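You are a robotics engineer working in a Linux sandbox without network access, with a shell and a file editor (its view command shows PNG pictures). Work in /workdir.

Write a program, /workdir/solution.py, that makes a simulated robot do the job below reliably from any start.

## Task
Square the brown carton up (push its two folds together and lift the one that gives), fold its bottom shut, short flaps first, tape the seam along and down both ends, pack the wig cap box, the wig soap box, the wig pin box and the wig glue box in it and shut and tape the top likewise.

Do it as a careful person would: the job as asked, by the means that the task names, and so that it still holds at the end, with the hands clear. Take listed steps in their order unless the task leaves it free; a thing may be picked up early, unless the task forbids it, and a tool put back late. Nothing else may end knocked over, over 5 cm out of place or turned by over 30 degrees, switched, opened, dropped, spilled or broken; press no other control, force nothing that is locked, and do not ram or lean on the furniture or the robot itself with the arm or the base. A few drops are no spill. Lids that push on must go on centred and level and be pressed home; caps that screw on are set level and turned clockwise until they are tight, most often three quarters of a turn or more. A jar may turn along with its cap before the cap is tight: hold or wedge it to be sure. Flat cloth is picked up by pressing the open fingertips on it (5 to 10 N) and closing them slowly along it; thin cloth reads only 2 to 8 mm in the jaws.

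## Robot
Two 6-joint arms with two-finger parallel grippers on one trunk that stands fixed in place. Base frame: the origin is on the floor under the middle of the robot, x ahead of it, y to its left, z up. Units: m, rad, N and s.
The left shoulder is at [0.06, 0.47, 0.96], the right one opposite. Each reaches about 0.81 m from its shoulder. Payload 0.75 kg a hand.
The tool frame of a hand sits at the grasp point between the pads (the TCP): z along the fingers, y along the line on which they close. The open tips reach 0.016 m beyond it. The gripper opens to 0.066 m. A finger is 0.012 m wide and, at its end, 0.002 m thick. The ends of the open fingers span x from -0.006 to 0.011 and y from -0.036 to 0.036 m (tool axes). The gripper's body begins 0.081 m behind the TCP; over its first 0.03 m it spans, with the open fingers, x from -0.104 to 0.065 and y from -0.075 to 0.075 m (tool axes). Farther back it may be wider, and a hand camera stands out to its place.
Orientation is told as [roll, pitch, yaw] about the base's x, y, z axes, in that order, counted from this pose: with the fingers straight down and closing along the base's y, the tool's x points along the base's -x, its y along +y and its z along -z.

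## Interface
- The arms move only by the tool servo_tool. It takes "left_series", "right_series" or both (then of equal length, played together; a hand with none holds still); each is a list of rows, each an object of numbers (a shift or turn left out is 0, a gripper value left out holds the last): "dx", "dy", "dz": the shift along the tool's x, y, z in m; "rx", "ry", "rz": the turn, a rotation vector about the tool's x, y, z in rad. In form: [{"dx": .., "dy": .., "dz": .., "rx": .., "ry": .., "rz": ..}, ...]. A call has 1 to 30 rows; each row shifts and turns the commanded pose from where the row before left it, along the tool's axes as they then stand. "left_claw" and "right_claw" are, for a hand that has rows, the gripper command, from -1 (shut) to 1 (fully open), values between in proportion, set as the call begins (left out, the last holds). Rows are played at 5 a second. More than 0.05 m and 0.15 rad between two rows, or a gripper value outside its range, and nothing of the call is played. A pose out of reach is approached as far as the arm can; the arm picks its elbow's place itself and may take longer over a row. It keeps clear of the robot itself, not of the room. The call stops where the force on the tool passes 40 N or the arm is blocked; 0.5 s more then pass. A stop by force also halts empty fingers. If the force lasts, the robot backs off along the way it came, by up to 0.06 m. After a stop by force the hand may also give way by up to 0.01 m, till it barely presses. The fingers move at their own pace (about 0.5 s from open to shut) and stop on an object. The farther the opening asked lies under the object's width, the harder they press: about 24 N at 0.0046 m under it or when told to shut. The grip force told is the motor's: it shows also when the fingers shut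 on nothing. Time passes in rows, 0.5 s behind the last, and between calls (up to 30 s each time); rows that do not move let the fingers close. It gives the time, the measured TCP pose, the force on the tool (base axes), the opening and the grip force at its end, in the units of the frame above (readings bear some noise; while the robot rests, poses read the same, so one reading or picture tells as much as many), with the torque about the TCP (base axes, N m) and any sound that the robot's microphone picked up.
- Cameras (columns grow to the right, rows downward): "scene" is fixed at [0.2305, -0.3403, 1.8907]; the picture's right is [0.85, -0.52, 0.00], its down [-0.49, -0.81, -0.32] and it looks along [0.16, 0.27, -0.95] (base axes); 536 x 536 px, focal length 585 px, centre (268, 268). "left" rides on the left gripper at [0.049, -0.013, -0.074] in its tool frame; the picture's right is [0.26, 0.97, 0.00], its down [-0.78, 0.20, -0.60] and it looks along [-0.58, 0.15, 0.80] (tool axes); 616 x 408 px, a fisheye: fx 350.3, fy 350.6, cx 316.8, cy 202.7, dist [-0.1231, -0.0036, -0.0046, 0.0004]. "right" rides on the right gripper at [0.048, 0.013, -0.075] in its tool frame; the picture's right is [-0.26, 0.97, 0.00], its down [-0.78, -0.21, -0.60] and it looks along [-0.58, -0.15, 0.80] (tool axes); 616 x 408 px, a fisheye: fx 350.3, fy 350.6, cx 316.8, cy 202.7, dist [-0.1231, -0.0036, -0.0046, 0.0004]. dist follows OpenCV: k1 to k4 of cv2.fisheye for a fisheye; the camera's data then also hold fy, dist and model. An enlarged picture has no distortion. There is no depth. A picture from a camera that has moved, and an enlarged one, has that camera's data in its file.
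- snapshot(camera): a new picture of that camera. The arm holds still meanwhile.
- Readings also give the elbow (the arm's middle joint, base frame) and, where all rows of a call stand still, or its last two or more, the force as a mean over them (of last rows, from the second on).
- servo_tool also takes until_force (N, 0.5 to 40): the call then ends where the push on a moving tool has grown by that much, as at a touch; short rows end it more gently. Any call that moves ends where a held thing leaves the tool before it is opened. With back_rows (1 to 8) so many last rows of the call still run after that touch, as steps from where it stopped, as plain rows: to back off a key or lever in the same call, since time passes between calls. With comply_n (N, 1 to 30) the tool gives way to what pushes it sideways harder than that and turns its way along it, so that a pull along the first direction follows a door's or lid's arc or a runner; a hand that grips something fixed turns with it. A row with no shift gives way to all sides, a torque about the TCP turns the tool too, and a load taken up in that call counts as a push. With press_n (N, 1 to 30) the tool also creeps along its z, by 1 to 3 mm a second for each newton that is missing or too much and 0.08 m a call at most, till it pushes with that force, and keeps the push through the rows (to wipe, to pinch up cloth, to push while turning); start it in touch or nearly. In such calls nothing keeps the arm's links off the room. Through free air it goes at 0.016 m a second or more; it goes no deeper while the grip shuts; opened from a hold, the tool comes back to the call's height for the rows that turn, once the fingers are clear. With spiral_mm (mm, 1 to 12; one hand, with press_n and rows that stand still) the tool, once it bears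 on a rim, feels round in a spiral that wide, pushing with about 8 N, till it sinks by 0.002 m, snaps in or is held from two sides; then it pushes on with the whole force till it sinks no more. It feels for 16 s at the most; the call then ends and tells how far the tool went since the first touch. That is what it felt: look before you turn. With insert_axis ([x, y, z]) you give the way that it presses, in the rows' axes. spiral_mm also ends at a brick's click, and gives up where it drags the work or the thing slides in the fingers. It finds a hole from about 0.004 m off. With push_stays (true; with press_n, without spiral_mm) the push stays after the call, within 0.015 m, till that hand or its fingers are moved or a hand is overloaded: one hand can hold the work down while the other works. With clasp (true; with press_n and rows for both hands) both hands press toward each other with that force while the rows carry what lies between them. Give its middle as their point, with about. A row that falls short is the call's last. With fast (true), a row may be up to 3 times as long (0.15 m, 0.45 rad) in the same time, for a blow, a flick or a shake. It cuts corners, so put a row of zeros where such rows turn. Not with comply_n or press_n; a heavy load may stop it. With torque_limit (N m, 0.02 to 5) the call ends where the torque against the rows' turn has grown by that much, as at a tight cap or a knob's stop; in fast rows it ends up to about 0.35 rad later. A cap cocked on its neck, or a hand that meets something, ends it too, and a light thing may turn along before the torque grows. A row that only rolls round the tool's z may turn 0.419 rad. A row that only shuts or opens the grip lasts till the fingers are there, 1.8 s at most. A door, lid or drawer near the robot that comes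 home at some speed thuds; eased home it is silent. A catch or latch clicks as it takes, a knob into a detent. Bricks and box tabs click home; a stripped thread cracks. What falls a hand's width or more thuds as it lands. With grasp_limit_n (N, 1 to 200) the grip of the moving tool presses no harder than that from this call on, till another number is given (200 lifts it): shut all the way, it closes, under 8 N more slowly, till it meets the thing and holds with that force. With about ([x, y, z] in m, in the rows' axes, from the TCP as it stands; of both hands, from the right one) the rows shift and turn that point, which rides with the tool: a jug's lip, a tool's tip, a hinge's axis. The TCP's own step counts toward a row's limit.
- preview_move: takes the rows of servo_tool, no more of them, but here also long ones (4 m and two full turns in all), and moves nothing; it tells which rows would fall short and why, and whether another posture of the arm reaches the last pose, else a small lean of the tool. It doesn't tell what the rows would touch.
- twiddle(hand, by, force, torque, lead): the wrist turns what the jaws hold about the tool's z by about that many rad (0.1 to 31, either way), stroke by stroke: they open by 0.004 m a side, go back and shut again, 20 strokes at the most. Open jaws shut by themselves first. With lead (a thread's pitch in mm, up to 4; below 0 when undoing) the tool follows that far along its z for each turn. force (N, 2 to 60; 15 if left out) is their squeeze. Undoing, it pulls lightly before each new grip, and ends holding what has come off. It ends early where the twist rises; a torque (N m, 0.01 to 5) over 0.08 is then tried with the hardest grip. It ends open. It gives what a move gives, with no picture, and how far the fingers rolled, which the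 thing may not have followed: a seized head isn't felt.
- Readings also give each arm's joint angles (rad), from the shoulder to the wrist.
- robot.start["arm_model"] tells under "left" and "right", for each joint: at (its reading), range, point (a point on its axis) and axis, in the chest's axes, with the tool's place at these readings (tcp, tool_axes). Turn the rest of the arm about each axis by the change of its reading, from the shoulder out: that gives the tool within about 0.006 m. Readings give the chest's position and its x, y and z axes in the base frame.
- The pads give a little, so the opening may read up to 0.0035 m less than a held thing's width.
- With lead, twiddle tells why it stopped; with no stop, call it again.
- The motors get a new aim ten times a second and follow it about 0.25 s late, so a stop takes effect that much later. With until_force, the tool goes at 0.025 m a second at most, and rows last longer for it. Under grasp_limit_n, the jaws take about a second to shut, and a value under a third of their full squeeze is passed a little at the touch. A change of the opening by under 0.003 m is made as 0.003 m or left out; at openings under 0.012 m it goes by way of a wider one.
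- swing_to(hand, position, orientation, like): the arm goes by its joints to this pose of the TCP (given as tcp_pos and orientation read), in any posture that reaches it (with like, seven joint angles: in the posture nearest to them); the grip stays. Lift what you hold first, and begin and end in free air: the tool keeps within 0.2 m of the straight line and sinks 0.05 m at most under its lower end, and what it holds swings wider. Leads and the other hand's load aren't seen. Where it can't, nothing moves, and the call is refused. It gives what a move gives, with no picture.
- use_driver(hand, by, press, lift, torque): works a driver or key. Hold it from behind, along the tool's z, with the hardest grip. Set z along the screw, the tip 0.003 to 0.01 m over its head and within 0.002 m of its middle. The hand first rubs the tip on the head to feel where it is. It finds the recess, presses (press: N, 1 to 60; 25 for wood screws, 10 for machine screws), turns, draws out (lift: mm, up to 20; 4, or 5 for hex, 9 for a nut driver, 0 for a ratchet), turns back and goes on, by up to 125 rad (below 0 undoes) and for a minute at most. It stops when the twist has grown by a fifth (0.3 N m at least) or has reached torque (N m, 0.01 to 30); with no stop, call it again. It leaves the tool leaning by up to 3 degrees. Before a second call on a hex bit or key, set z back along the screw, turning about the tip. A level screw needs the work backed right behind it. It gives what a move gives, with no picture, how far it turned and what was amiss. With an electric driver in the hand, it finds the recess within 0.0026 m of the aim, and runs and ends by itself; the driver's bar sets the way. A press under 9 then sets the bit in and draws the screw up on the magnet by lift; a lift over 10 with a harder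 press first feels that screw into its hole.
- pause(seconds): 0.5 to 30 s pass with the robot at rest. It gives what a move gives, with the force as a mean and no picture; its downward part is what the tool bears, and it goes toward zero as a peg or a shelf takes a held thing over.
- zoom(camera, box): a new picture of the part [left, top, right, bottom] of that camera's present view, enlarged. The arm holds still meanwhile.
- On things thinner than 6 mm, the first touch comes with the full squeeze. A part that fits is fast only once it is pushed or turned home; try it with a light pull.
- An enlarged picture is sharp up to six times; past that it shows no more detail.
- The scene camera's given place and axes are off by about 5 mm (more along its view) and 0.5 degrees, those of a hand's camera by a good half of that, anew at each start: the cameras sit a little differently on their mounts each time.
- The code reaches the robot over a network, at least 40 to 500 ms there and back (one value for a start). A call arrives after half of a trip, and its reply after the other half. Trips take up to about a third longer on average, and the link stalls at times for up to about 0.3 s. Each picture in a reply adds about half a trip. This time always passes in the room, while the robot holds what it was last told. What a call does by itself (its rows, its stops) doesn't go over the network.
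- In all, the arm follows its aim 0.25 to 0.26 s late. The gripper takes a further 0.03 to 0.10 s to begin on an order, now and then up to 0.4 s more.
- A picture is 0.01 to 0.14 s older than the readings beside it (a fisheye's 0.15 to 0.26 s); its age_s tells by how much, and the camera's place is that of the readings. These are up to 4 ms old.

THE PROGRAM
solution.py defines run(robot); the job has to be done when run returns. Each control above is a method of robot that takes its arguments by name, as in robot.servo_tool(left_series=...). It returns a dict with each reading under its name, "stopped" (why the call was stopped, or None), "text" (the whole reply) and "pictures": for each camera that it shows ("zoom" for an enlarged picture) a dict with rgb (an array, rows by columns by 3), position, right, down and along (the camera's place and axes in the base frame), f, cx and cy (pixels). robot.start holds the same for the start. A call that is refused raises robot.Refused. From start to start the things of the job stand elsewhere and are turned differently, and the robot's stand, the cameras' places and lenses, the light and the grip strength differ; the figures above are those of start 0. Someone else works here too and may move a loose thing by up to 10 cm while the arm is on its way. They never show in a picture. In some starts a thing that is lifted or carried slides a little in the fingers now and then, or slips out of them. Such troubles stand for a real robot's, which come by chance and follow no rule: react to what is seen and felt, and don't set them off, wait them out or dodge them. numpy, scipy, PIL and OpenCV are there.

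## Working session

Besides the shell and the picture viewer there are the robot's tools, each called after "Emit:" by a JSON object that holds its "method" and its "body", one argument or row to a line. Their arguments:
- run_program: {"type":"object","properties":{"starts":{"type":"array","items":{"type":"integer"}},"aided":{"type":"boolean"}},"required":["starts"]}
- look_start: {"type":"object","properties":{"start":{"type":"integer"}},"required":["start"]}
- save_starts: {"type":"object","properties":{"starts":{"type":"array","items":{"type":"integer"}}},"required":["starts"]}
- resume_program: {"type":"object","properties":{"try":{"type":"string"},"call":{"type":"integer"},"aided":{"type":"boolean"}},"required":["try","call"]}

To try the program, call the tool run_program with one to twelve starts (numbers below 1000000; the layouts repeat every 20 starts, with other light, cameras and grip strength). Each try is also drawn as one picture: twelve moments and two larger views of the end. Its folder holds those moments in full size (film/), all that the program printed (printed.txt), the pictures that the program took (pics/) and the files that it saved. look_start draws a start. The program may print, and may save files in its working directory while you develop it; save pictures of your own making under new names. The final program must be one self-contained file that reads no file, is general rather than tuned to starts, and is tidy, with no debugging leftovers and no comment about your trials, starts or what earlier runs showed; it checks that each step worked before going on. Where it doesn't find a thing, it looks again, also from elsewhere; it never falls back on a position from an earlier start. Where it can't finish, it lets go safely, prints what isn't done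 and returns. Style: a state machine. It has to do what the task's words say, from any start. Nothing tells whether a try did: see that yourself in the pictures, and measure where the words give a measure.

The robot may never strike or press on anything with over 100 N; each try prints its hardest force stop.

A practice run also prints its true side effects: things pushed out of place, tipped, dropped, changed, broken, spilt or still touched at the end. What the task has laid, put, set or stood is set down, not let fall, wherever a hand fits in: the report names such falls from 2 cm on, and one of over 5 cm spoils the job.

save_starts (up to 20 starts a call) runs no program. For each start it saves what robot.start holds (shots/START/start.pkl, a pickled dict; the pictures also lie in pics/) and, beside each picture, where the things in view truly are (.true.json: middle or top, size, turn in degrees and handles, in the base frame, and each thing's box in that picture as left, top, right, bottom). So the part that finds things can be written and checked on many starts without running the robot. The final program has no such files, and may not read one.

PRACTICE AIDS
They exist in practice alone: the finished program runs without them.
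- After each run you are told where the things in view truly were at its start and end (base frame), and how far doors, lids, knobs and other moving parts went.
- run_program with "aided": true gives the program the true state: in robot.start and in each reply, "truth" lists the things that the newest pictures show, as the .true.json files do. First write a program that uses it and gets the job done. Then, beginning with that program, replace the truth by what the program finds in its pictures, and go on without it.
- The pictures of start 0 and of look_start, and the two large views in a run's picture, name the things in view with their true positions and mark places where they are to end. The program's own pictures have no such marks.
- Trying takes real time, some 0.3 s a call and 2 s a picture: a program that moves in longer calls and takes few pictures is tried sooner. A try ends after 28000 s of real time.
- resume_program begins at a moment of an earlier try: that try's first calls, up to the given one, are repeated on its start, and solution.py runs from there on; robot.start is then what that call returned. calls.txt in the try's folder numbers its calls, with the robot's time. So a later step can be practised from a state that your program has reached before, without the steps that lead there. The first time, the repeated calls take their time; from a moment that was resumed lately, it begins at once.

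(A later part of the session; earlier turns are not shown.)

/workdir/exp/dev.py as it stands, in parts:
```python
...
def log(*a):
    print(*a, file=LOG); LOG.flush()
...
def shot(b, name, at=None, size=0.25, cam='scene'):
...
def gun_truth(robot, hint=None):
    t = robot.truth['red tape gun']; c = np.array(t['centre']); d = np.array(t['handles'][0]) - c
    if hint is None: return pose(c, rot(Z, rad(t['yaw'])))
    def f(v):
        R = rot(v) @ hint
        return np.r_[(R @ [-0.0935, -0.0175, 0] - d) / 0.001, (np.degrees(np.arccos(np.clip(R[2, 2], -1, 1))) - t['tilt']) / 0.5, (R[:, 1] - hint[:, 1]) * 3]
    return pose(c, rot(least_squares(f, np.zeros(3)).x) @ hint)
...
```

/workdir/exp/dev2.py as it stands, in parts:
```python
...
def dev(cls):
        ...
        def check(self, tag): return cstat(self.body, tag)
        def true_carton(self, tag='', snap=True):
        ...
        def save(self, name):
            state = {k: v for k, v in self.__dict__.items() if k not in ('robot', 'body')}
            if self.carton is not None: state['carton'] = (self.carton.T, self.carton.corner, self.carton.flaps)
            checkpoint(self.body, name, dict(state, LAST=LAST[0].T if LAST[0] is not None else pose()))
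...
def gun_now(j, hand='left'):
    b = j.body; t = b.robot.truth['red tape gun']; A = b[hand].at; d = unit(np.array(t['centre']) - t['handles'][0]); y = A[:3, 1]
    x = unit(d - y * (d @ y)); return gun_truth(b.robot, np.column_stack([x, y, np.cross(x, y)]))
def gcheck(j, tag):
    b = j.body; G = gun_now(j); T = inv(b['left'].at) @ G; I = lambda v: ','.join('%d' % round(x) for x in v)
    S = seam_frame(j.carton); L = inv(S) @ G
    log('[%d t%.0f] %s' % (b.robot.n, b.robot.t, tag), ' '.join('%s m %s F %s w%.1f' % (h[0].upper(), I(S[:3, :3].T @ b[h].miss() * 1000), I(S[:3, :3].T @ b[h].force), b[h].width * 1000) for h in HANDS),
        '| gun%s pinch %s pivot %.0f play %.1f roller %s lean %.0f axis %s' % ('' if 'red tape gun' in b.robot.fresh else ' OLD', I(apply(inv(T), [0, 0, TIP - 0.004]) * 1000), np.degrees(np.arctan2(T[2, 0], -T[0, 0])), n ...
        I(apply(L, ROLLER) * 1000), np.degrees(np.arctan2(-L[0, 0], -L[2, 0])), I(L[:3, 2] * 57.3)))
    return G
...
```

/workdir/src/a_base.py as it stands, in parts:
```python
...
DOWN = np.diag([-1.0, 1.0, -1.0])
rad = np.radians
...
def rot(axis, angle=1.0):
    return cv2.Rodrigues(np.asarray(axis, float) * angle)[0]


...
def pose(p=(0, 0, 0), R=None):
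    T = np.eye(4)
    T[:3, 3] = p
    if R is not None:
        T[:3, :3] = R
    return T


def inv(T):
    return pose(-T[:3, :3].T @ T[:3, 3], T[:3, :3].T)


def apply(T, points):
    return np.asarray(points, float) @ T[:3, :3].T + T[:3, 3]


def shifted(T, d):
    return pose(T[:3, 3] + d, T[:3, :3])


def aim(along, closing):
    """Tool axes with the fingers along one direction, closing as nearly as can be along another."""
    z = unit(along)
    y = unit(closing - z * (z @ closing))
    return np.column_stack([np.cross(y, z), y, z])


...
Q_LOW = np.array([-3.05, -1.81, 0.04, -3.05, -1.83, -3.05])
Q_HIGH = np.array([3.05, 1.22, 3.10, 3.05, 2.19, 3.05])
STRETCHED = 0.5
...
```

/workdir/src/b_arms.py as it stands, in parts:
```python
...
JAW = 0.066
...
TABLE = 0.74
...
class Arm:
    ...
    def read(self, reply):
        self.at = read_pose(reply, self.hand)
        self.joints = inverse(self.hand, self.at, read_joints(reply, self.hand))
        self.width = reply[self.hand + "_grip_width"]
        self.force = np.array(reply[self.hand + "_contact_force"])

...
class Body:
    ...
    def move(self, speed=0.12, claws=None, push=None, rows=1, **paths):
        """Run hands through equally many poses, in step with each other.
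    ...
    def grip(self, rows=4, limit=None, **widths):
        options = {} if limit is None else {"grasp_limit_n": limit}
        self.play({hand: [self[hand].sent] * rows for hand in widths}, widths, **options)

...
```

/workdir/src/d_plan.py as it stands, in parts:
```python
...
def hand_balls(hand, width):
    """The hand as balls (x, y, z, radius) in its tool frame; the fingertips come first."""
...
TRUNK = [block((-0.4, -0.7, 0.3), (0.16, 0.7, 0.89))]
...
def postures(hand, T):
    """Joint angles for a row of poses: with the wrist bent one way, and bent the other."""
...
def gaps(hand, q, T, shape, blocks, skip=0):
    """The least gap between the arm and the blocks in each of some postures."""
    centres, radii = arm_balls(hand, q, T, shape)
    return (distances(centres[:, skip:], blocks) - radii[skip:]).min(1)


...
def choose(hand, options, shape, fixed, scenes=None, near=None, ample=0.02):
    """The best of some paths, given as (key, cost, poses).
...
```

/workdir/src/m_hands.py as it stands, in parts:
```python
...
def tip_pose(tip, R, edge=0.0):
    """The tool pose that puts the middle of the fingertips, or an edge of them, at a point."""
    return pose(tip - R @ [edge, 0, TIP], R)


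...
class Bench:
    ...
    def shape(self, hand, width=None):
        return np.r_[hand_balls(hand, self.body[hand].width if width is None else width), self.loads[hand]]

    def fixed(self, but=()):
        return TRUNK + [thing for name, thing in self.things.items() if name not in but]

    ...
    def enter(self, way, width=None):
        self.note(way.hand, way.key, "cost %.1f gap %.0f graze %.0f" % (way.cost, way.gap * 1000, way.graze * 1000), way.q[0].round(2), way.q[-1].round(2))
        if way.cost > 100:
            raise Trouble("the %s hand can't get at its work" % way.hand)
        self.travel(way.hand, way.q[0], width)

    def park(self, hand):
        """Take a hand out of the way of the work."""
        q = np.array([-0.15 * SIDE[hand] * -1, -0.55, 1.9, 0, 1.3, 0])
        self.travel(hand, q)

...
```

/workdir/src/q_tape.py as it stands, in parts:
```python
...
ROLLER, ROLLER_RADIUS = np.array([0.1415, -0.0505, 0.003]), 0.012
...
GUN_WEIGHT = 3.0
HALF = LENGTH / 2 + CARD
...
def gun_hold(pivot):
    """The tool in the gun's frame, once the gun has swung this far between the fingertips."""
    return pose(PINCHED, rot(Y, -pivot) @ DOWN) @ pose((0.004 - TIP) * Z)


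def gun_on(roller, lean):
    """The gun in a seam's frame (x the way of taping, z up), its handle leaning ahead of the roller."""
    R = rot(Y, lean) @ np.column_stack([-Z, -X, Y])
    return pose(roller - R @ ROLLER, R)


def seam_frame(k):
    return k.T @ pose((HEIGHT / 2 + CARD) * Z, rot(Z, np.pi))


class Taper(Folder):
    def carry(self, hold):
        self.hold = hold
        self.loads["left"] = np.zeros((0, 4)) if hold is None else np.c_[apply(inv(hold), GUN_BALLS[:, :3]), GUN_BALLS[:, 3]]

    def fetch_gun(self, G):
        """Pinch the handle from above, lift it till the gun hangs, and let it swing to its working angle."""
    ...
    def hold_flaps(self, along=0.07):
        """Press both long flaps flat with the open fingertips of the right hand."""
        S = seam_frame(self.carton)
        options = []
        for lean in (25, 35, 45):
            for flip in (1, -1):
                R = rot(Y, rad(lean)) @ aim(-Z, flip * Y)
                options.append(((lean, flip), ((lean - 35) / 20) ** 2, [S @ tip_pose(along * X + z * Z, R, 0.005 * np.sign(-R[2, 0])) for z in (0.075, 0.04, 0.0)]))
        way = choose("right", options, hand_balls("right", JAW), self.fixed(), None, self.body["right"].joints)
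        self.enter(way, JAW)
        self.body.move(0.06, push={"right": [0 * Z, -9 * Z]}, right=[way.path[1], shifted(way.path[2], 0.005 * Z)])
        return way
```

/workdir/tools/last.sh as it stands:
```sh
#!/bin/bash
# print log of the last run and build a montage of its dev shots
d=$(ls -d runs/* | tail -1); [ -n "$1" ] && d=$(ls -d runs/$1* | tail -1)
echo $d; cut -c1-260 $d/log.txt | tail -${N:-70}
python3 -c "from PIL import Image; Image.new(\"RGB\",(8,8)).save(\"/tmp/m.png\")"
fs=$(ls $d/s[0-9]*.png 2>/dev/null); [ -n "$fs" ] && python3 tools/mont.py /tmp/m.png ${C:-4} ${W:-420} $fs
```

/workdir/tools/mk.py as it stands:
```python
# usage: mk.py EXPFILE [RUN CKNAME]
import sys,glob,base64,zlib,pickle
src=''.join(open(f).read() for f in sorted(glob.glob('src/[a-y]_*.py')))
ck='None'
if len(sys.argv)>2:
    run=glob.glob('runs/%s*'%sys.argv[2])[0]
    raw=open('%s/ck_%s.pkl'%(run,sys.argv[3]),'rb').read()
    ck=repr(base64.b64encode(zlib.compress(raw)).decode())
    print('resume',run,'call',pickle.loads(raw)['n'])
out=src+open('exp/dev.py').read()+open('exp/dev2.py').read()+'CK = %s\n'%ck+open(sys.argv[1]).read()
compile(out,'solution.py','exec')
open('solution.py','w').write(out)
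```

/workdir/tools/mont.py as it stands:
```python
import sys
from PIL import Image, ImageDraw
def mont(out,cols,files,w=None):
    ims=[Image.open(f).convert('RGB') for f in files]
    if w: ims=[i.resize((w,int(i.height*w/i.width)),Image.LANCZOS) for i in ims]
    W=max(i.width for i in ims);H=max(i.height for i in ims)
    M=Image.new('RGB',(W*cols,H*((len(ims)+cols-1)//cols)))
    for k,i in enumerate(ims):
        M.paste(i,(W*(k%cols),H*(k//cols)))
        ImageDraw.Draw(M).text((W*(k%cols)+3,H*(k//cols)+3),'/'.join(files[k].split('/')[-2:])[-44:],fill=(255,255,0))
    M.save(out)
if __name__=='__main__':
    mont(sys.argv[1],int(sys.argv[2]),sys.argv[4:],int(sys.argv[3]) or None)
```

Emit:
{"method": "resume_program", "body": {
  "try": "052_start9",
  "call": 113,
  "aided": true
}}

```text
start 9: the program ran to its end; ended at 231 s after 26 calls; force stops 0; side effects: pc gun is still touched; picture: runs/058_start9/film.png
truly, at the start (base frame, m): brown carton middle [0.4, 0.165, 0.742], turned -90.0 degrees; wig cap box middle [0.278, -0.202, 0.761], turned -97.0 degrees; brown carton inside top [0.355, 0.165, 0.818], turned -90.0 degrees; wig soap box middle [0.364, -0.209, 0.76], turned -95.0 degrees; wig pin box middle [0.446, -0.216, 0.758], turned -94.0 degrees; wig glue box middle [0.517, -0.222, 0.759], turned -92.0 degrees; brown carton left bottom flap middle [0.315, 0.2, 0.748], turned to 0.0 degrees (shut 90.0, open 0.0); brown carton front bottom flap middle [0.311, 0.165, 0.742], turned to 0.0 degrees (shut 90.0, open 0.0); brown carton left wall middle [0.4, 0.2, 0.748], turned to 2.0 degrees (shut 90.0, open 0.0); brown carton back bottom flap middle [0.311, 0.015, 0.751], turned to 0.0 degrees (shut 90.0, open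 0.0); order tray middle [0.398, -0.212, 0.745], turned -95.0 degrees; brown carton back wall middle [0.4, 0.015, 0.751], turned to 178.0 degrees (shut 90.0, open 0.0); brown carton left top flap middle [0.485, 0.2, 0.748], turned to 0.0 degrees (shut 90.0, open 0.0); brown carton front top flap middle [0.489, 0.165, 0.742], turned to 0.0 degrees (shut 90.0, open 0.0); brown carton back top flap middle [0.489, 0.015, 0.751], turned to 0.0 degrees (shut 90.0, open 0.0); red tape gun middle [0.401, 0.418, 0.773], turned -4.0 degrees
truly, at the end (base frame, m): brown carton middle [0.32, 0.179, 0.866], turned -138.0 degrees; wig cap box middle [0.278, -0.202, 0.761], turned -97.0 degrees; brown carton inside top [0.371, 0.122, 0.911], turned -138.0 degrees; wig soap box middle [0.364, -0.209, 0.76], turned -95.0 degrees; wig pin box middle [0.446, -0.216, 0.758], turned -94.0 degrees; wig glue box middle [0.517, -0.222, 0.759], turned -92.0 degrees; brown carton right wall middle [0.286, 0.045, 0.866], turned to 87.5 degrees (shut 90.0, open 0.0); brown carton right bottom flap middle [0.315, 0.069, 0.91], turned to 94.5 degrees (shut 90.0, open 0.0); red tape gun middle [0.42, 0.16, 1.156], turned -66.0 degrees; brown carton right top flap middle [0.286, 0.045, 0.782], turned to -0.0 degrees (shut 90.0, open 0.0); brown carton back bottom flap middle [0.392, 0.089, 0.917], turned to 90.2 degrees (shut 90.0, open 0.0); brown carton front bottom flap middle [0.346, 0.151, 0.917], turned to 90.3 degrees (shut 90.0, open 0.0); brown carton back wall middle [0.418, 0.061, 0.866], turned to 92.5 degrees (shut 90.0, open 0.0); brown carton left bottom flap middle [0.423, 0.17, 0.912], turned to 92.6 degrees (shut 90.0, open 0.0); brown carton front top flap middle [0.321,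 0.178, 0.778], turned to 1.4 degrees (shut 90.0, open 0.0); brown carton back top flap middle [0.418, 0.061, 0.778], turned to 0.5 degrees (shut 90.0, open 0.0)
truly, parts that move: brown carton left bottom flap turns from 90 (shut) to 0 (open) degrees: 0 at the start, 0 to 92.6 on the way, 92.6 at the end; brown carton front bottom flap turns from 90 (shut) to 0 (open) degrees: 0 at the start, 0 to 90.4 on the way, 90.3 at the end; brown carton left wall turns from 90 (shut) to 0 (open) degrees: 2 at the start, 2 to 87.5 on the way, 87.5 at the end; brown carton back bottom flap turns from 90 (shut) to 0 (open) degrees: 0 at the start, 0 to 90.2 on the way, 90.2 at the end; brown carton back wall turns from 90 (shut) to 0 (open) degrees: 178 at the start, 92.5 to 178 on the way, 92.5 at the end; brown carton left top flap turns from 90 (shut) to 0 (open) degrees: 0 at the start, 0 to 0 on the way, 0 at the end; brown carton front top flap turns from 90 (shut) to 0 (open) degrees: 0 at the start, 0 to 1.4 on the way, 1.4 at the end; brown carton back top flap turns from 90 (shut) to 0 (open) degrees: 0 at the start, -3.5 to 0.5 on the way, 0.5 at the end
```

```bash
cd /workdir; N=70 C=2 W=500 tools/last.sh
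```

```text
runs/058_start9
[115 t196] 100,25,8 F0,0 g32 L m 0,-2,1 F -6,-16,-18 w21.7 R m 0,-3,5 F -5,0,25 w0.0 | gun pinch -104,-17,13 pivot 129 play -4.0 roller 105,2,23 lean 7 axis -2,57,1
[117 t199] 115,28,30 F0,0 g20 L m -1,0,3 F -14,-15,-17 w21.7 R m 0,-3,5 F -3,1,25 w0.0 | gun pinch -108,-16,14 pivot 130 play -4.4 roller 118,-1,22 lean 29 axis 2,57,4
[118 t201] 124,20,61 F0,0 g21 L m 0,1,3 F -29,-18,-11 w22.0 R m 0,-3,5 F -2,1,25 w0.0 | gun pinch -111,-15,11 pivot 130 play -6.0 roller 127,1,3 lean 58 axis 1,57,5
[119 t202] 124,4,61 F0,0 g22 L m 1,0,-3 F 31,20,0 w22.0 R m 0,-3,5 F -1,2,24 w0.0 | gun pinch -112,-15,11 pivot 131 play -6.0 roller 126,-2,-17 lean 58 axis 0,57,5
[120 t204] 116,4,61 F-2,0 g20 L m -1,0,5 F 29,18,-2 w22.9 R m 0,-3,5 F 0,0,24 w0.0 | gun pinch -112,-15,11 pivot 130 play -8.9 roller 125,3,-22 lean 55 axis 1,57,5
[121 t205] 110,6,61 F-3,0 g22 L m 1,-1,5 F 32,18,-2 w23.2 R m 0,-3,5 F 0,2,25 w0.0 | gun pinch -112,-16,11 pivot 130 play -10.1 roller 127,3,-24 lean 53 axis 2,57,5
  .. call 122 servo_tool ['heard: rip']
[122 t207] 105,8,61 F-4,0 g22 L m -1,1,5 F 28,16,-3 w24.4 R m 0,-3,5 F 0,1,23 w0.0 | gun pinch -114,-16,12 pivot 132 play -11.7 roller 126,-2,-30 lean 51 axis -5,56,9
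[123 t208] 100,10,61 F-5,0 g21 L m -2,0,6 F 30,16,-1 w25.5 R m 0,-3,5 F -1,0,24 w0.0 | gun pinch -114,-17,13 pivot 134 play -14.4 roller 128,-7,-35 lean 48 axis -10,55,12
[124 t210] 96,12,61 F-6,0 g21 L m -4,2,7 F 10,5,-9 w26.4 R m 0,-3,5 F 0,1,24 w0.0 | gun pinch -114,-18,13 pivot 135 play -15.8 roller 129,-11,-38 lean 46 axis -13,55,12
  .. call 125 servo_tool ['heard: snap']
[125 t212] 94,12,61 F-8,0 g21 L m -5,2,7 F 28,16,-2 w27.3 R m 0,-3,5 F 1,0,24 w0.0 | gun pinch -115,-17,14 pivot 136 play -16.4 roller 128,-13,-41 lean 45 axis -15,54,13
[126 t213] 94,0,61 F-8,0 g22 L m -6,2,10 F 19,8,2 w27.5 R m 0,-3,5 F 3,2,24 w0.0 | gun pinch -115,-18,13 pivot 136 play -17.5 roller 130,-13,-51 lean 44 axis -15,54,13
[127 t214] 94,-12,61 F-8,0 g22 L m -6,3,8 F 10,1,4 w27.5 R m 0,-3,5 F 1,1,24 w0.0 | gun pinch -115,-18,13 pivot 137 play -17.3 roller 129,-13,-65 lean 45 axis -16,54,13
[128 t215] 94,-24,61 F-8,0 g22 L m -5,3,7 F 10,2,3 w27.5 R m 0,-3,5 F 2,1,24 w0.0 | gun pinch -115,-18,13 pivot 137 play -17.5 roller 130,-15,-78 lean 44 axis -16,53,13
[130 t215]  L 139,-64,1052 m 6,1,7 F -6,-8,3 w28 R 364,32,941 m -2,2,5 F -1,-2,24 w0
     carton 366,124,866 ex az42 el-0 ez 0,0,-100 corner 87.5 bottom 90,93,90,94 top 6,0,-3,0 (err 1 n9)
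[131 t217] 94,-28,50 F-6,0 g22 L m -4,1,7 F 23,13,0 w27.5 R m 0,-3,5 F 3,1,23 w0.0 | gun pinch -114,-19,14 pivot 137 play -17.4 roller 136,-19,-69 lean 35 axis -17,54,10
[132 t218] 96,-30,44 F-5,0 g22 L m -4,1,6 F 21,14,1 w27.5 R m 0,-3,5 F 2,1,24 w0.0 | gun pinch -115,-20,14 pivot 137 play -16.9 roller 138,-19,-65 lean 30 axis -18,54,9
[133 t220] 160,-30,30 F0,0 g18 L m 2,0,3 F 9,7,-6 w25.5 R m 0,-3,5 F 3,1,24 w0.0 | gun pinch -112,-20,15 pivot 135 play -14.7 roller 206,-19,-51 lean 18 axis -11,56,3
[134 t222] 160,30,10 F0,0 g18 L m 1,-2,0 F 1,1,-13 w22.9 R m 0,-3,5 F 3,1,24 w0.0 | gun pinch -108,-17,16 pivot 122 play -9.1 roller 187,24,23 lean 4 axis 3,57,7
[135 t224] 120,120,0 F0,0 g19 L m 1,-1,2 F -5,-21,-28 w22.3 R m 0,-3,5 F 3,1,24 w0.0 | gun pinch -107,-18,16 pivot 123 play -6.3 roller 135,25,119 lean -3 axis 0,57,7
[136 t226] right off L 300,63,1294 m -1,0,2 F -9,18,-26 w22 R 366,28,995 m 1,-2,-1 F -2,-2,-9 w0
     carton 369,120,866 ex az42 el-0 ez 0,0,-100 corner 87.5 bottom 90,93,90,94 top 6,0,0,0 (err 1 n9)
== checkpoint taped 137
[139 t230]  L 406,156,1273 m 1,-1,0 F 12,-11,9 w22 R 211,-17,963 m 0,0,0 F 4,18,-1 w66
     carton 369,120,866 ex az42 el-0 ez 0,0,-100 corner 87.5 bottom 90,93,90,94 top 1,0,0,0 (err 1 n9)
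```

View /tmp/m.png

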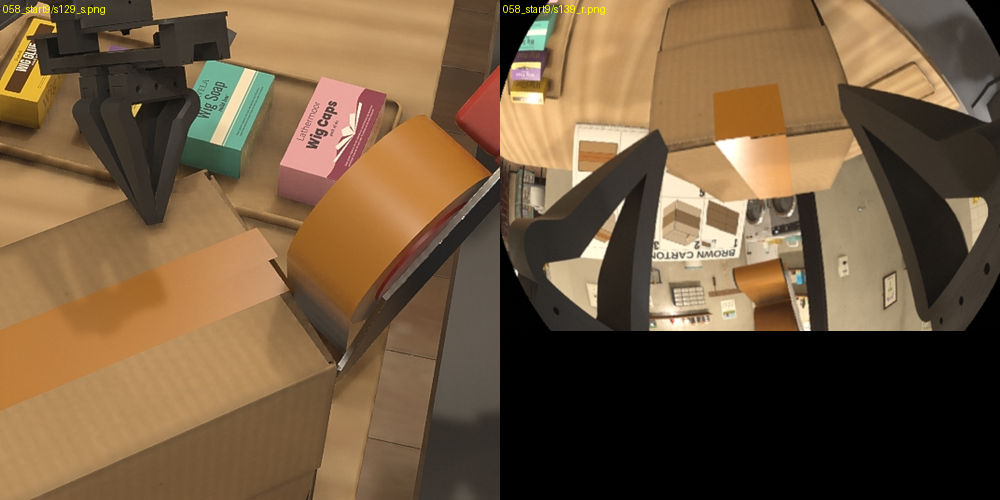

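```bash
cd /workdir
cat > /tmp/opt.py <<'EOF'
import glob,pickle,itertools
exec(''.join(open(f).read() for f in sorted(glob.glob('src/[a-y]_*.py'))))
np.set_printoptions(precision=2,suppress=True,linewidth=200)
PINCHED=np.array([-0.052,-0.0175,0.004])
def hand(S,s,z,lean,play,tilt,H):
    G=S@pose([s,0,z],rot(X,rad(tilt)))@gun_on(np.zeros(3),rad(lean))
    return G@pose(PINCHED,rot(Z,rad(play)))@pose(-PINCHED)@H
def ev(x,y,az,piv,top,lean,tilt):
    S=pose([x,y,top],rot(Z,rad(az+180))); H=gun_hold(rad(piv))
    path=[(-.1255,-.05,0,-7,0),(-.1255,.01,0,-7,0),(0,.012,5,0,0),(.1,.012,10,0,0),(.12,.012,lean*.6,0,tilt/2),(.1255,0,lean,0,tilt),(.1255,-.005,lean,8,tilt),(.1255,-.05,lean,8,tilt)]
    T=np.array([hand(S,*p,H) for p in path])
    q=min(postures('left',T),key=strain)
    el=q[:,2]-STRETCHED; ends=np.minimum(q-Q_LOW,Q_HIGH-q).min(1)
    g=gaps('left',q,T,hand_balls('left',.022),TRUNK).min()
    return el[:3].min(),el[3:].min(),ends.min(),g*1000
for piv in (120,130):
  for y in (.09,.15):
    for az in (30,40,50):
        print(piv,y,az,'legs60: %.2f %.2f %.2f %3.0f'%ev(.41,y,az,piv,.92,60,0),*['| up %d t%d: %.2f %.2f %.2f %3.0f'%((l,t)+ev(.41,y,az,piv,.847,l,t)) for l,t in ((50,0),(56,0),(56,-12))])
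EOF
python3 /tmp/opt.py
```

```text
120 0.09 30 legs60: -0.16 0.62 0.30  64 | up 50 t0: 0.43 0.82 0.60  33 | up 56 t0: 0.43 0.77 0.50   8 | up 56 t-12: 0.43 0.45 0.39  17
120 0.09 40 legs60: 0.34 -0.32 0.09  64 | up 50 t0: 0.68 0.31 0.34  33 | up 56 t0: 0.68 0.19 0.22   8 | up 56 t-12: 0.68 -0.43 -0.04  17
120 0.09 50 legs60: 0.59 -0.76 -0.30 -19 | up 50 t0: 0.88 -0.52 -0.06  30 | up 56 t0: 0.88 -0.61 -0.15 -16 | up 56 t-12: 0.88 -0.85 -0.39 -67
120 0.15 30 legs60: 0.19 0.94 0.57  64 | up 50 t0: 0.58 1.14 0.77  33 | up 56 t0: 0.58 1.10 0.68   8 | up 56 t-12: 0.58 0.86 0.60  17
120 0.15 40 legs60: 0.49 0.55 0.44  64 | up 50 t0: 0.80 0.78 0.58  33 | up 56 t0: 0.80 0.72 0.47   8 | up 56 t-12: 0.80 0.42 0.37  17
120 0.15 50 legs60: 0.71 -0.35 0.09  64 | up 50 t0: 0.98 0.29 0.33  33 | up 56 t0: 0.98 0.13 0.19   8 | up 56 t-12: 0.98 -0.43 -0.04  17
130 0.09 30 legs60: 0.38 0.86 0.65  60 | up 50 t0: 0.69 1.03 0.69  27 | up 56 t0: 0.69 0.99 0.59   4 | up 56 t-12: 0.69 0.73 0.52  15
130 0.09 40 legs60: 0.64 0.37 0.39  60 | up 50 t0: 0.90 0.63 0.47  27 | up 56 t0: 0.90 0.55 0.37   4 | up 56 t-12: 0.90 0.17 0.24  15
130 0.09 50 legs60: 0.84 -0.51 -0.05  41 | up 50 t0: 1.08 -0.13 0.13  27 | up 56 t0: 1.08 -0.37 -0.08   4 | up 56 t-12: 1.08 -0.60 -0.14  -3
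130 0.15 30 legs60: 0.52 1.13 0.74  60 | up 50 t0: 0.80 1.31 0.85  27 | up 56 t0: 0.80 1.28 0.75   4 | up 56 t-12: 0.80 1.07 0.70  15
130 0.15 40 legs60: 0.74 0.80 0.61  60 | up 50 t0: 0.99 0.99 0.66  27 | up 56 t0: 0.99 0.94 0.57   4 | up 56 t-12: 0.99 0.70 0.50  15
130 0.15 50 legs60: 0.93 0.30 0.36  60 | up 50 t0: 1.16 0.60 0.46  27 | up 56 t0: 1.16 0.51 0.35   4 | up 56 t-12: 1.16 0.15 0.23  15
```

View /workdir/runs/058_start9/film.png

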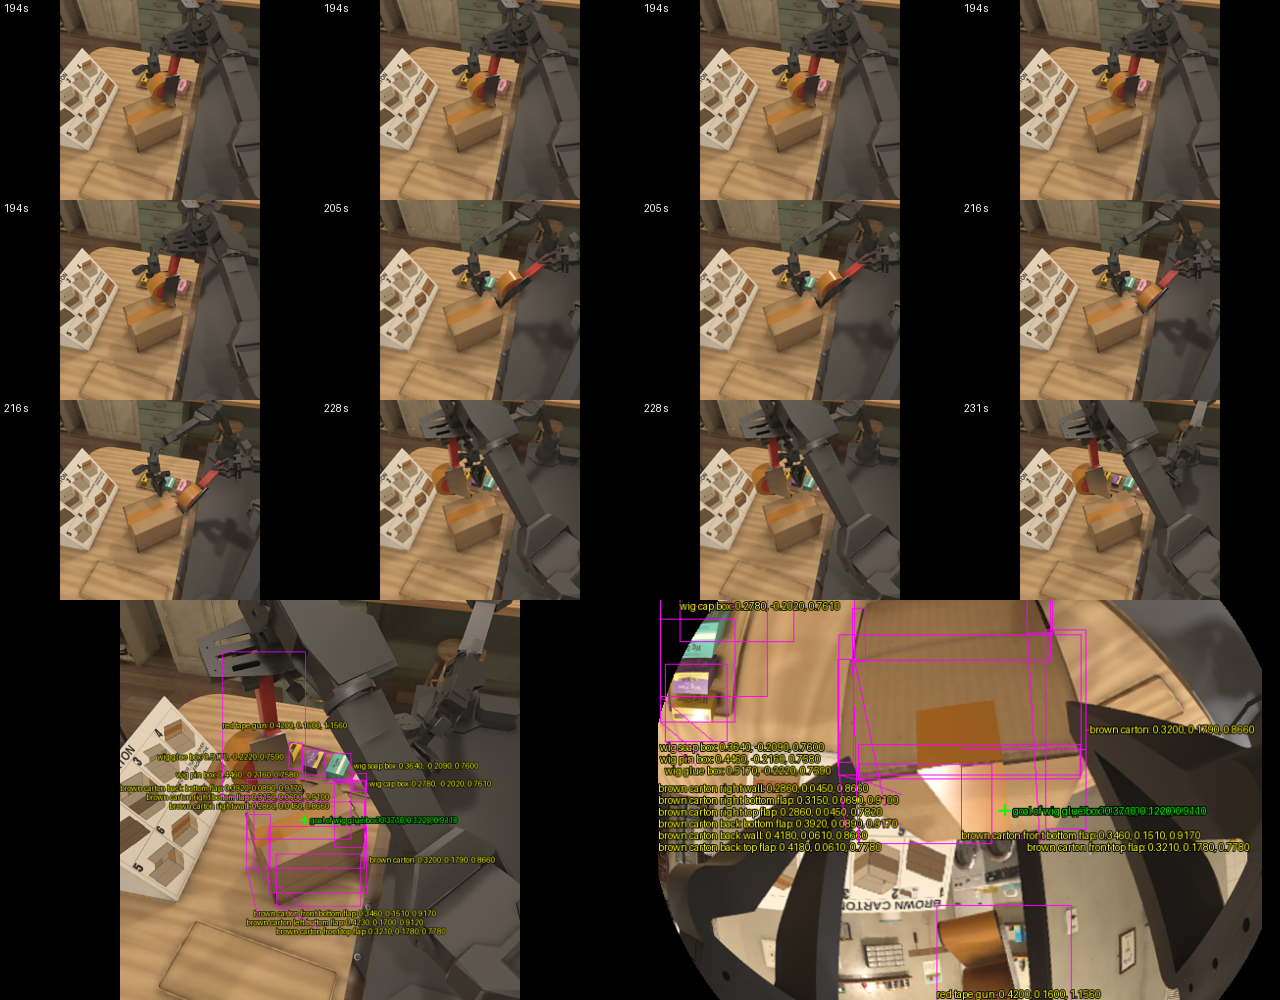

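```bash
cd /workdir; cat exp/t1.py | head -30; cat > exp/t10.py <<'EOF'
def run(robot):
    j = dev(Taper)(robot); b = j.body; r = j.robot
    j.true_carton('start')
    G = gun_truth(r); j.G0 = G
    j.park('right')
    j.fetch_gun(G)
    b.grip(limit=21, left=0.0)
    spot = apply(G, [0.0, -0.04, 0]); spot[2] = TABLE + 0.004 + ROLLER_RADIUS
    S = pose(spot, np.column_stack([-G[:3, 1], -G[:3, 0] * -1, Z]))
    log(np.linalg.det(S[:3, :3]))
    stand = S @ gun_on(np.zeros(3), rad(14)); W = GUN_WEIGHT * Z
    b.move(0.1, left=shifted(stand, 0.02 * Z) @ j.hold); j.gcheck('above')
    b.move(0.04, left=shifted(stand, -0.003 * Z) @ j.hold, push=dict(left=0 * Z)); j.gcheck('standing')
    b.grip(rows=3, left=0.0255); j.gcheck('open')
    H = pose([0.046, 0, 0]) @ j.hold
    b.move(0.06, left=shifted(stand, -0.003 * Z) @ H); j.gcheck('slid')
    shot(b, 's', spot + 0.1 * Z, 0.2); r.snapshot(camera='scene')
    b.grip(limit=21, rows=6, left=0.0); j.gcheck('shut')
    j.carry(H)
    b.move(0.08, left=shifted(stand, 0.04 * Z) @ H, push=dict(left=W)); j.gcheck('lifted')
    shot(b, 'l', cam='left'); r.snapshot(camera='scene')
    j.save('gun')
EOF
python3 tools/mk.py exp/t10.py 047 long
```

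```text
def run(robot):
    j = dev(Taper)(robot); b = j.body
    j.true_carton()
    j.fetch_gun(gun_truth(j.robot)); j.robot.snapshot(camera='scene'); j.gcheck('firm')
    shot(b, 'l', cam='left'); j.robot.snapshot(camera='scene')
    j.save('gun')
    j.hold_flaps(); j.check('held'); j.gcheck('')
    S = seam_frame(j.carton)
    T = S @ gun_on(np.array([-HALF - 0.05, 0, -0.04]), 0) @ j.hold
    way = choose('left', [(0, 0, [T, S @ gun_on(np.array([HALF + 0.012, 0, -0.05]), rad(52)) @ j.hold])], j.shape('left'), j.fixed(), None, b['left'].joints)
    j.enter(way); b.move(rows=2, left=T, push=dict(left=GUN_WEIGHT * Z))
    j.robot.snapshot(camera='scene'); j.gcheck('ready'); j.check('')
    shot(b, 'l', cam='left'); shot(b, 'r', cam='right'); j.shot(size=0.3)
    j.save('ready')
resume runs/047_start9 call 74
```

Emit:
{"method": "resume_program", "body": {
  "try": "047_start9",
  "call": 74,
  "aided": true
}}

```text
start 9: the program ran to its end; ended at 172 s after 21 calls; force stops 0; side effects: pc gun is still touched; picture: runs/059_start9/film.png
truly, at the start (base frame, m): brown carton middle [0.4, 0.165, 0.742], turned -90.0 degrees; wig cap box middle [0.278, -0.202, 0.761], turned -97.0 degrees; brown carton inside top [0.355, 0.165, 0.818], turned -90.0 degrees; wig soap box middle [0.364, -0.209, 0.76], turned -95.0 degrees; wig pin box middle [0.446, -0.216, 0.758], turned -94.0 degrees; wig glue box middle [0.517, -0.222, 0.759], turned -92.0 degrees; brown carton left bottom flap middle [0.315, 0.2, 0.748], turned to 0.0 degrees (shut 90.0, open 0.0); brown carton front bottom flap middle [0.311, 0.165, 0.742], turned to 0.0 degrees (shut 90.0, open 0.0); brown carton left wall middle [0.4, 0.2, 0.748], turned to 2.0 degrees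 (shut 90.0, open 0.0); brown carton back bottom flap middle [0.311, 0.015, 0.751], turned to 0.0 degrees (shut 90.0, open 0.0); order tray middle [0.398, -0.212, 0.745], turned -95.0 degrees; brown carton back wall middle [0.4, 0.015, 0.751], turned to 178.0 degrees (shut 90.0, open 0.0); brown carton left top flap middle [0.485, 0.2, 0.748], turned to 0.0 degrees (shut 90.0, open 0.0); brown carton front top flap middle [0.489, 0.165, 0.742], turned to 0.0 degrees (shut 90.0, open 0.0); brown carton back top flap middle [0.489, 0.015, 0.751], turned to 0.0 degrees (shut 90.0, open 0.0); red tape gun middle [0.401, 0.418, 0.773], turned -4.0 degrees
truly, at the end (base frame, m): brown carton middle [0.321, 0.178, 0.866], turned -138.0 degrees; wig cap box middle [0.278, -0.202, 0.761], turned -97.0 degrees; wig soap box middle [0.364, -0.209, 0.76], turned -95.0 degrees; wig pin box middle [0.446, -0.216, 0.758], turned -94.0 degrees; wig glue box middle [0.517, -0.222, 0.759], turned -92.0 degrees; red tape gun middle [0.382, 0.391, 0.944], turned 87.0 degrees; brown carton left bottom flap middle [0.424, 0.169, 0.911], turned to 92.6 degrees (shut 90.0, open 0.0); brown carton front bottom flap middle [0.341, 0.156, 0.941], turned to 50.9 degrees (shut 90.0, open 0.0); brown carton left wall middle [0.454, 0.193, 0.866], turned to 87.5 degrees (shut 90.0, open 0.0); packing tray middle [0.405, 0.417, 0.745], turned -94.0 degrees; brown carton left top flap middle [0.454, 0.193, 0.782], turned to 0.0 degrees (shut 90.0, open 0.0); brown carton back bottom flap middle [0.4, 0.081, 0.941], turned to 51.2 degrees (shut 90.0, open 0.0); brown carton front top flap middle [0.322, 0.177, 0.778], turned to 0.6 degrees (shut 90.0, open 0.0); brown carton right bottom flap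 middle [0.317, 0.068, 0.91], turned to 94.5 degrees (shut 90.0, open 0.0); brown carton back wall middle [0.42, 0.059, 0.866], turned to 92.5 degrees (shut 90.0, open 0.0)
truly, parts that move: brown carton left bottom flap turns from 90 (shut) to 0 (open) degrees: 0 at the start, 0 to 92.6 on the way, 92.6 at the end; brown carton front bottom flap turns from 90 (shut) to 0 (open) degrees: 0 at the start, 0 to 50.9 on the way, 50.9 at the end; brown carton left wall turns from 90 (shut) to 0 (open) degrees: 2 at the start, 2 to 87.5 on the way, 87.5 at the end; brown carton back bottom flap turns from 90 (shut) to 0 (open) degrees: 0 at the start, 0 to 51.2 on the way, 51.2 at the end; brown carton back wall turns from 90 (shut) to 0 (open) degrees: 178 at the start, 92.5 to 178 on the way, 92.5 at the end; brown carton left top flap turns from 90 (shut) to 0 (open) degrees: 0 at the start, 0 to 0 on the way, 0 at the end; brown carton front top flap turns from 90 (shut) to 0 (open) degrees: 0 at the start, 0 to 0.6 on the way, 0.6 at the end; brown carton back top flap turns from 90 (shut) to 0 (open) degrees: 0 at the start, 0 to 0 on the way, 0 at the end
```

```bash
cd /workdir; N=70 C=2 W=500 tools/last.sh
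```

```text
runs/059_start9
[75 t142] start L 318,179,1028 m 0,0,2 F 1,-3,-8 w0 R 428,39,1020 m -1,0,-1 F -2,0,-9 w0
     carton 371,118,866 ex az42 el0 ez 0,0,-100 corner 87.5 bottom 51,93,51,94 top 1,0,2,0 (err 1 n9)
    travel right 0.5 2
    left 0 cost 0.3 gap 23 graze inf [-0.25 -0.09  2.41  0.    0.82 -0.18] [-0.25  0.14  2.47 -0.    0.53 -0.18]
    travel left 0.5 2
[81 t152] gripped L m 2,-1,0 F -4,4,-3 w22.3 R m 2,0,-2 F -6,7,4 w0.0 | gun pinch -97,-17,4 pivot -0 play 2.4 roller -291,-69,-145 lean 90 axis 0,0,57
[82 t155] lifted L m 2,-1,-2 F -9,11,-2 w21.7 R m 2,-1,-2 F -5,6,2 w0.0 | gun pinch -100,-20,10 pivot 95 play -2.1 roller -298,-41,-79 lean 24 axis -38,28,32
[83 t158] loose L m 2,-2,-1 F -5,3,-8 w22.0 R m 2,-1,-2 F -5,5,3 w0.0 | gun pinch -104,-18,10 pivot 133 play -4.9 roller -183,-144,-120 lean -6 axis -39,42,-3
0.9999999999999999
[86 t162] above L m 0,-1,2 F -3,0,2 w21.7 R m 2,-1,-2 F -4,4,1 w0.0 | gun pinch -108,-19,12 pivot 134 play -4.4 roller -166,-178,-156 lean 4 axis -42,39,-3
[87 t164] standing L m -2,4,16 F 1,2,24 w22.0 R m 3,-1,-2 F -4,3,1 w0.0 | gun pinch -108,-20,12 pivot 137 play -4.5 roller -168,-178,-163 lean 4 axis -41,40,-4
[88 t165] open L m 0,1,0 F 2,3,6 w25.8 R m 3,-1,-2 F -3,4,2 w0.0 | gun pinch -91,-20,20 pivot 130 play -5.6 roller -169,-172,-165 lean 6 axis -37,43,0
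[89 t167] slid L m 0,1,1 F 1,2,8 w26.1 R m 3,-1,-2 F -3,5,1 w0.0 | gun pinch -48,-23,18 pivot 130 play -7.7 roller -170,-170,-165 lean 5 axis -40,41,0
[92 t169] shut L m -1,0,0 F -1,1,5 w22.6 R m 3,-1,-2 F -3,4,1 w0.0 | gun pinch -46,-21,18 pivot 130 play -7.7 roller -170,-169,-165 lean 5 axis -40,41,0
[93 t171] lifted L m -1,-1,-2 F -1,2,-15 w22.6 R m 3,-1,-2 F -2,4,2 w0.0 | gun pinch -46,-20,17 pivot 130 play -7.8 roller -168,-167,-123 lean 4 axis -41,40,0
== checkpoint gun 95
```

View /tmp/m.png

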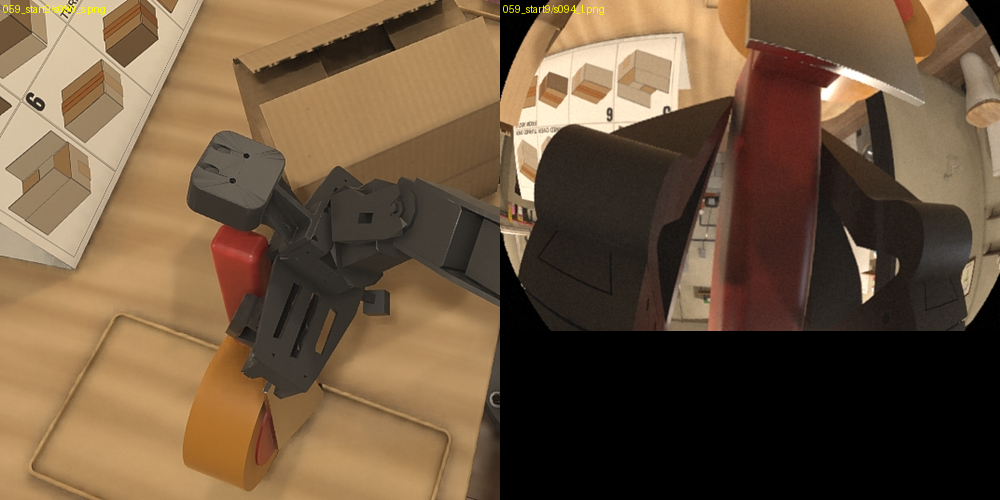

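```bash
cd /workdir
cat > exp/t11.py <<'EOF'
def run(robot):
    j = dev(Taper)(robot); b = j.body; r = j.robot
    S = seam_frame(j.carton); t, n = S[:3, 0], S[:3, 1]; E = HALF + ROLLER_RADIUS; W = GUN_WEIGHT * Z
    r.snapshot(camera='scene')
    off = np.zeros(3)
    P = lambda s, z, lean=0: S @ gun_on(np.array([s, 0, z]) - off, rad(lean)) @ j.hold
    def go(s, z, lean, Ft, Fz, sp=0.05):
        b.move(sp, left=P(s, z, lean), push=dict(left=W + Ft * t - Fz * Z), rows=2); G = j.gcheck('%d,%d,%d F%g,%g' % (s * 1000, z * 1000, lean, Ft, Fz))
        return 'rip' in str(b.reply.get('heard'))
    def look(tag, at=-0.1):
        shot(b, 's', S[:3, 3] + at * t, 0.14); r.snapshot(camera='scene'); j.check('')
    j.hold_flaps()
    way = choose('left', [(0, 0, [P(-E - 0.04, -0.04), P(E, -0.05, 60)])], j.shape('left'), j.fixed(), None, b['left'].joints)
    j.enter(way); r.snapshot(camera='scene')
    go(-E - 0.03, -0.05, 0, 0, 0)
    off[:] = apply(inv(S) @ gun_now(j), ROLLER) - [-E - 0.03, 0, -0.05]; log('off', off)
    shot(b, 'r', cam='right'); r.snapshot(camera='scene')
    j.save('ready')
    for d in np.arange(0.006, 0.06, 0.006):
        if go(-E + d, -0.05, 0, min(4, d * 200), 0): break
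    d += 0.004
    go(-E + d, -0.005, 0, 4, 0, 0.03)
    go(-E + d - 0.004, 0.018, 0, 2, 0); go(-E + d + 0.002, 0.016, 0, 1, 3); go(-0.075, 0.012, 0, 0, 8); go(-0.045, 0.012, 0, 0, 8)
    lane = [(S @ pose([0.1, 0, 0.15]), np.array([0.25, 0.032, 0.15]))]
    up = shifted(b['right'].goal, 0.03 * Z)
    options = []
    for out in (20, 30, 40, 50):
        for ahead in (0, 15, 30, 45):
            for spin in range(0, 360, 45):
                R = rot(Y, rad(ahead)) @ rot(X, rad(-out)) @ DOWN @ rot(Z, rad(spin))
                side = S @ tip_pose(np.array([0.06, 0.058, 0.0]), R)
                options.append(((out, ahead, spin), (out / 50) ** 2 + (ahead / 60) ** 2, [shifted(side, 0.03 * Z), side]))
    way = choose('right', options, hand_balls('right', 0), j.fixed() + lane, None, b['right'].joints, 0.03)
    b.move(0.08, right=up, push=dict(right=0 * Z))
    b.move(0.12, right=way.path[0], claws=dict(right=0.0))
    b.move(0.05, right=shifted(way.path[1], 0.004 * Z), push=dict(right=-8 * Z))
    go(0.1, 0.012, 8, 0, 8)
    j.save('corner')
    go(0.115, 0.018, 30, 0, 0, 0.1); go(0.14, 0.018, 62, 0, 0, 0.1); go(0.14, -0.028, 62, 0, 0)
    shot(b, 'r', cam='right'); r.snapshot(camera='scene')
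    for d in np.arange(0.0, 0.05, 0.006):
        if go(E - d, -0.028, 62, -min(4, d * 200), 0): break
    go(E - d - 0.004, -0.03, 62, -4, 0); go(E - d - 0.008, -0.032, 62, -4, 0)
    go(E - d - 0.006, -0.035, 52, -4, 0, 0.1); go(E - d - 0.004, -0.035, 44, -4, 0)
    go(0.16, -0.03, 30, 0, 0, 0.1); go(0.16, 0.03, 10, 0, 0, 0.1); go(0.12, 0.12, 0, 0, 0, 0.1)
    b.move(0.08, right=shifted(b['right'].goal, 0.06 * Z), push=dict(right=0 * Z)); j.check('right off')
    b.move(0.15, left=P(-0.02, 0.1, 0))
    j.save('taped')
    V = S @ tip_pose(np.array([0.2, 0.0, 0.03]), rot(Y, rad(35)) @ aim(-Z, -Y))
    b.move(right=V, claws=dict(right=JAW)); shot(b, 'r', cam='right'); j.check('')
EOF
python3 tools/mk.py exp/t11.py 059 gun
```

```text
resume runs/059_start9 call 95
```

Emit:
{"method": "resume_program", "body": {
  "try": "059_start9",
  "call": 95,
  "aided": true
}}

```text
start 9: the program crashed; ended at 177 s after 4 calls; force stops 0; side effects: pc gun is still touched; carton back bottom is still touched; carton front bottom is still touched; picture: runs/060_start9/film.png
truly, at the start (base frame, m): brown carton middle [0.4, 0.165, 0.742], turned -90.0 degrees; wig cap box middle [0.278, -0.202, 0.761], turned -97.0 degrees; brown carton inside top [0.355, 0.165, 0.818], turned -90.0 degrees; wig soap box middle [0.364, -0.209, 0.76], turned -95.0 degrees; wig pin box middle [0.446, -0.216, 0.758], turned -94.0 degrees; wig glue box middle [0.517, -0.222, 0.759], turned -92.0 degrees; brown carton left bottom flap middle [0.315, 0.2, 0.748], turned to 0.0 degrees (shut 90.0, open 0.0); brown carton front bottom flap middle [0.311, 0.165, 0.742], turned to 0.0 degrees (shut 90.0, open 0.0); brown carton left wall middle [0.4, 0.2, 0.748],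 turned to 2.0 degrees (shut 90.0, open 0.0); brown carton back bottom flap middle [0.311, 0.015, 0.751], turned to 0.0 degrees (shut 90.0, open 0.0); order tray middle [0.398, -0.212, 0.745], turned -95.0 degrees; brown carton back wall middle [0.4, 0.015, 0.751], turned to 178.0 degrees (shut 90.0, open 0.0); brown carton left top flap middle [0.485, 0.2, 0.748], turned to 0.0 degrees (shut 90.0, open 0.0); brown carton front top flap middle [0.489, 0.165, 0.742], turned to 0.0 degrees (shut 90.0, open 0.0); brown carton back top flap middle [0.489, 0.015, 0.751], turned to 0.0 degrees (shut 90.0, open 0.0); red tape gun middle [0.401, 0.418, 0.773], turned -4.0 degrees
truly, at the end (base frame, m): brown carton middle [0.319, 0.181, 0.866], turned -138.0 degrees; wig cap box middle [0.278, -0.202, 0.761], turned -97.0 degrees; brown carton inside top [0.37, 0.124, 0.911], turned -138.0 degrees; wig soap box middle [0.364, -0.209, 0.76], turned -95.0 degrees; wig pin box middle [0.446, -0.216, 0.758], turned -94.0 degrees; wig glue box middle [0.517, -0.222, 0.759], turned -92.0 degrees; brown carton right bottom flap middle [0.314, 0.071, 0.91], turned to 94.5 degrees (shut 90.0, open 0.0); red tape gun middle [0.383, 0.39, 0.946], turned 85.0 degrees; brown carton right wall middle [0.285, 0.047, 0.866], turned to 87.5 degrees (shut 90.0, open 0.0); brown carton back bottom flap middle [0.391, 0.091, 0.92], turned to 85.6 degrees (shut 90.0, open 0.0); brown carton front bottom flap middle [0.344, 0.152, 0.917], turned to 90.4 degrees (shut 90.0, open 0.0); brown carton back wall middle [0.417, 0.062, 0.866], turned to 92.5 degrees (shut 90.0, open 0.0); brown carton left bottom flap middle [0.421, 0.172, 0.911], turned to 92.6 degrees (shut 90.0, open 0.0); brown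 carton right top flap middle [0.285, 0.047, 0.781], turned to -0.0 degrees (shut 90.0, open 0.0); brown carton front top flap middle [0.32, 0.179, 0.778], turned to 3.7 degrees (shut 90.0, open 0.0); brown carton back top flap middle [0.417, 0.062, 0.778], turned to -0.9 degrees (shut 90.0, open 0.0)
truly, parts that move: brown carton left bottom flap turns from 90 (shut) to 0 (open) degrees: 0 at the start, 0 to 92.6 on the way, 92.6 at the end; brown carton front bottom flap turns from 90 (shut) to 0 (open) degrees: 0 at the start, 0 to 90.4 on the way, 90.4 at the end; brown carton left wall turns from 90 (shut) to 0 (open) degrees: 2 at the start, 2 to 87.5 on the way, 87.5 at the end; brown carton back bottom flap turns from 90 (shut) to 0 (open) degrees: 0 at the start, 0 to 85.6 on the way, 85.6 at the end; brown carton back wall turns from 90 (shut) to 0 (open) degrees: 178 at the start, 92.5 to 178 on the way, 92.5 at the end; brown carton left top flap turns from 90 (shut) to 0 (open) degrees: 0 at the start, 0 to 0 on the way, 0 at the end; brown carton front top flap turns from 90 (shut) to 0 (open) degrees: 0 at the start, 0 to 3.7 on the way, 3.7 at the end; brown carton back top flap turns from 90 (shut) to 0 (open) degrees: 0 at the start, -0.9 to 0 on the way, -0.9 at the end
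Traceback (most recent call last):
  File "solution.py", line 995, in run
    j.enter(way); r.snapshot(camera='scene')
    ~~~~~~~^^^^^
  File "solution.py", line 614, in enter
    raise Trouble("the %s hand can't get at its work" % way.hand)
<run_path>.Trouble: the left hand can't get at its work
```

```bash
cd /workdir; N=70 C=3 W=500 tools/last.sh | sed 's/ R m [^|]*|/ |/'
```

```text
runs/060_start9
    right (35, -1) cost 0.3 gap 98 graze inf [ 1.22  0.48  1.16 -0.33  0.97  0.6 ] [ 1.22  0.54  1.33 -0.4   0.76  0.71]
    travel right 1.3 2
    left 0 cost 138.3 gap 55 graze inf [-0.31  0.09  1.55 -0.42  0.92  0.68] [-1.74  0.72  1.08  1.16  1.6  -0.62]
```

View /tmp/m.png

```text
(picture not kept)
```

```bash
cd /workdir; sed -i 's/\[P(-E - 0.04, -0.04), P(E, -0.05, 60)\]/[P(-E - 0.04, -0.04), P(0, 0.012), P(E, 0.012, 25), P(E, -0.05, 60)]/' exp/t11.py; sed -i 's/hand_balls("right", JAW), self.fixed(), None, self.body\["right"\].joints)/hand_balls("right", 0.052), self.fixed(), None, self.body["right"].joints)/; s/self.enter(way, JAW)/self.enter(way, 0.052)/' src/q_tape.py; python3 tools/mk.py exp/t11.py 059 gun
```

```text
resume runs/059_start9 call 95
```

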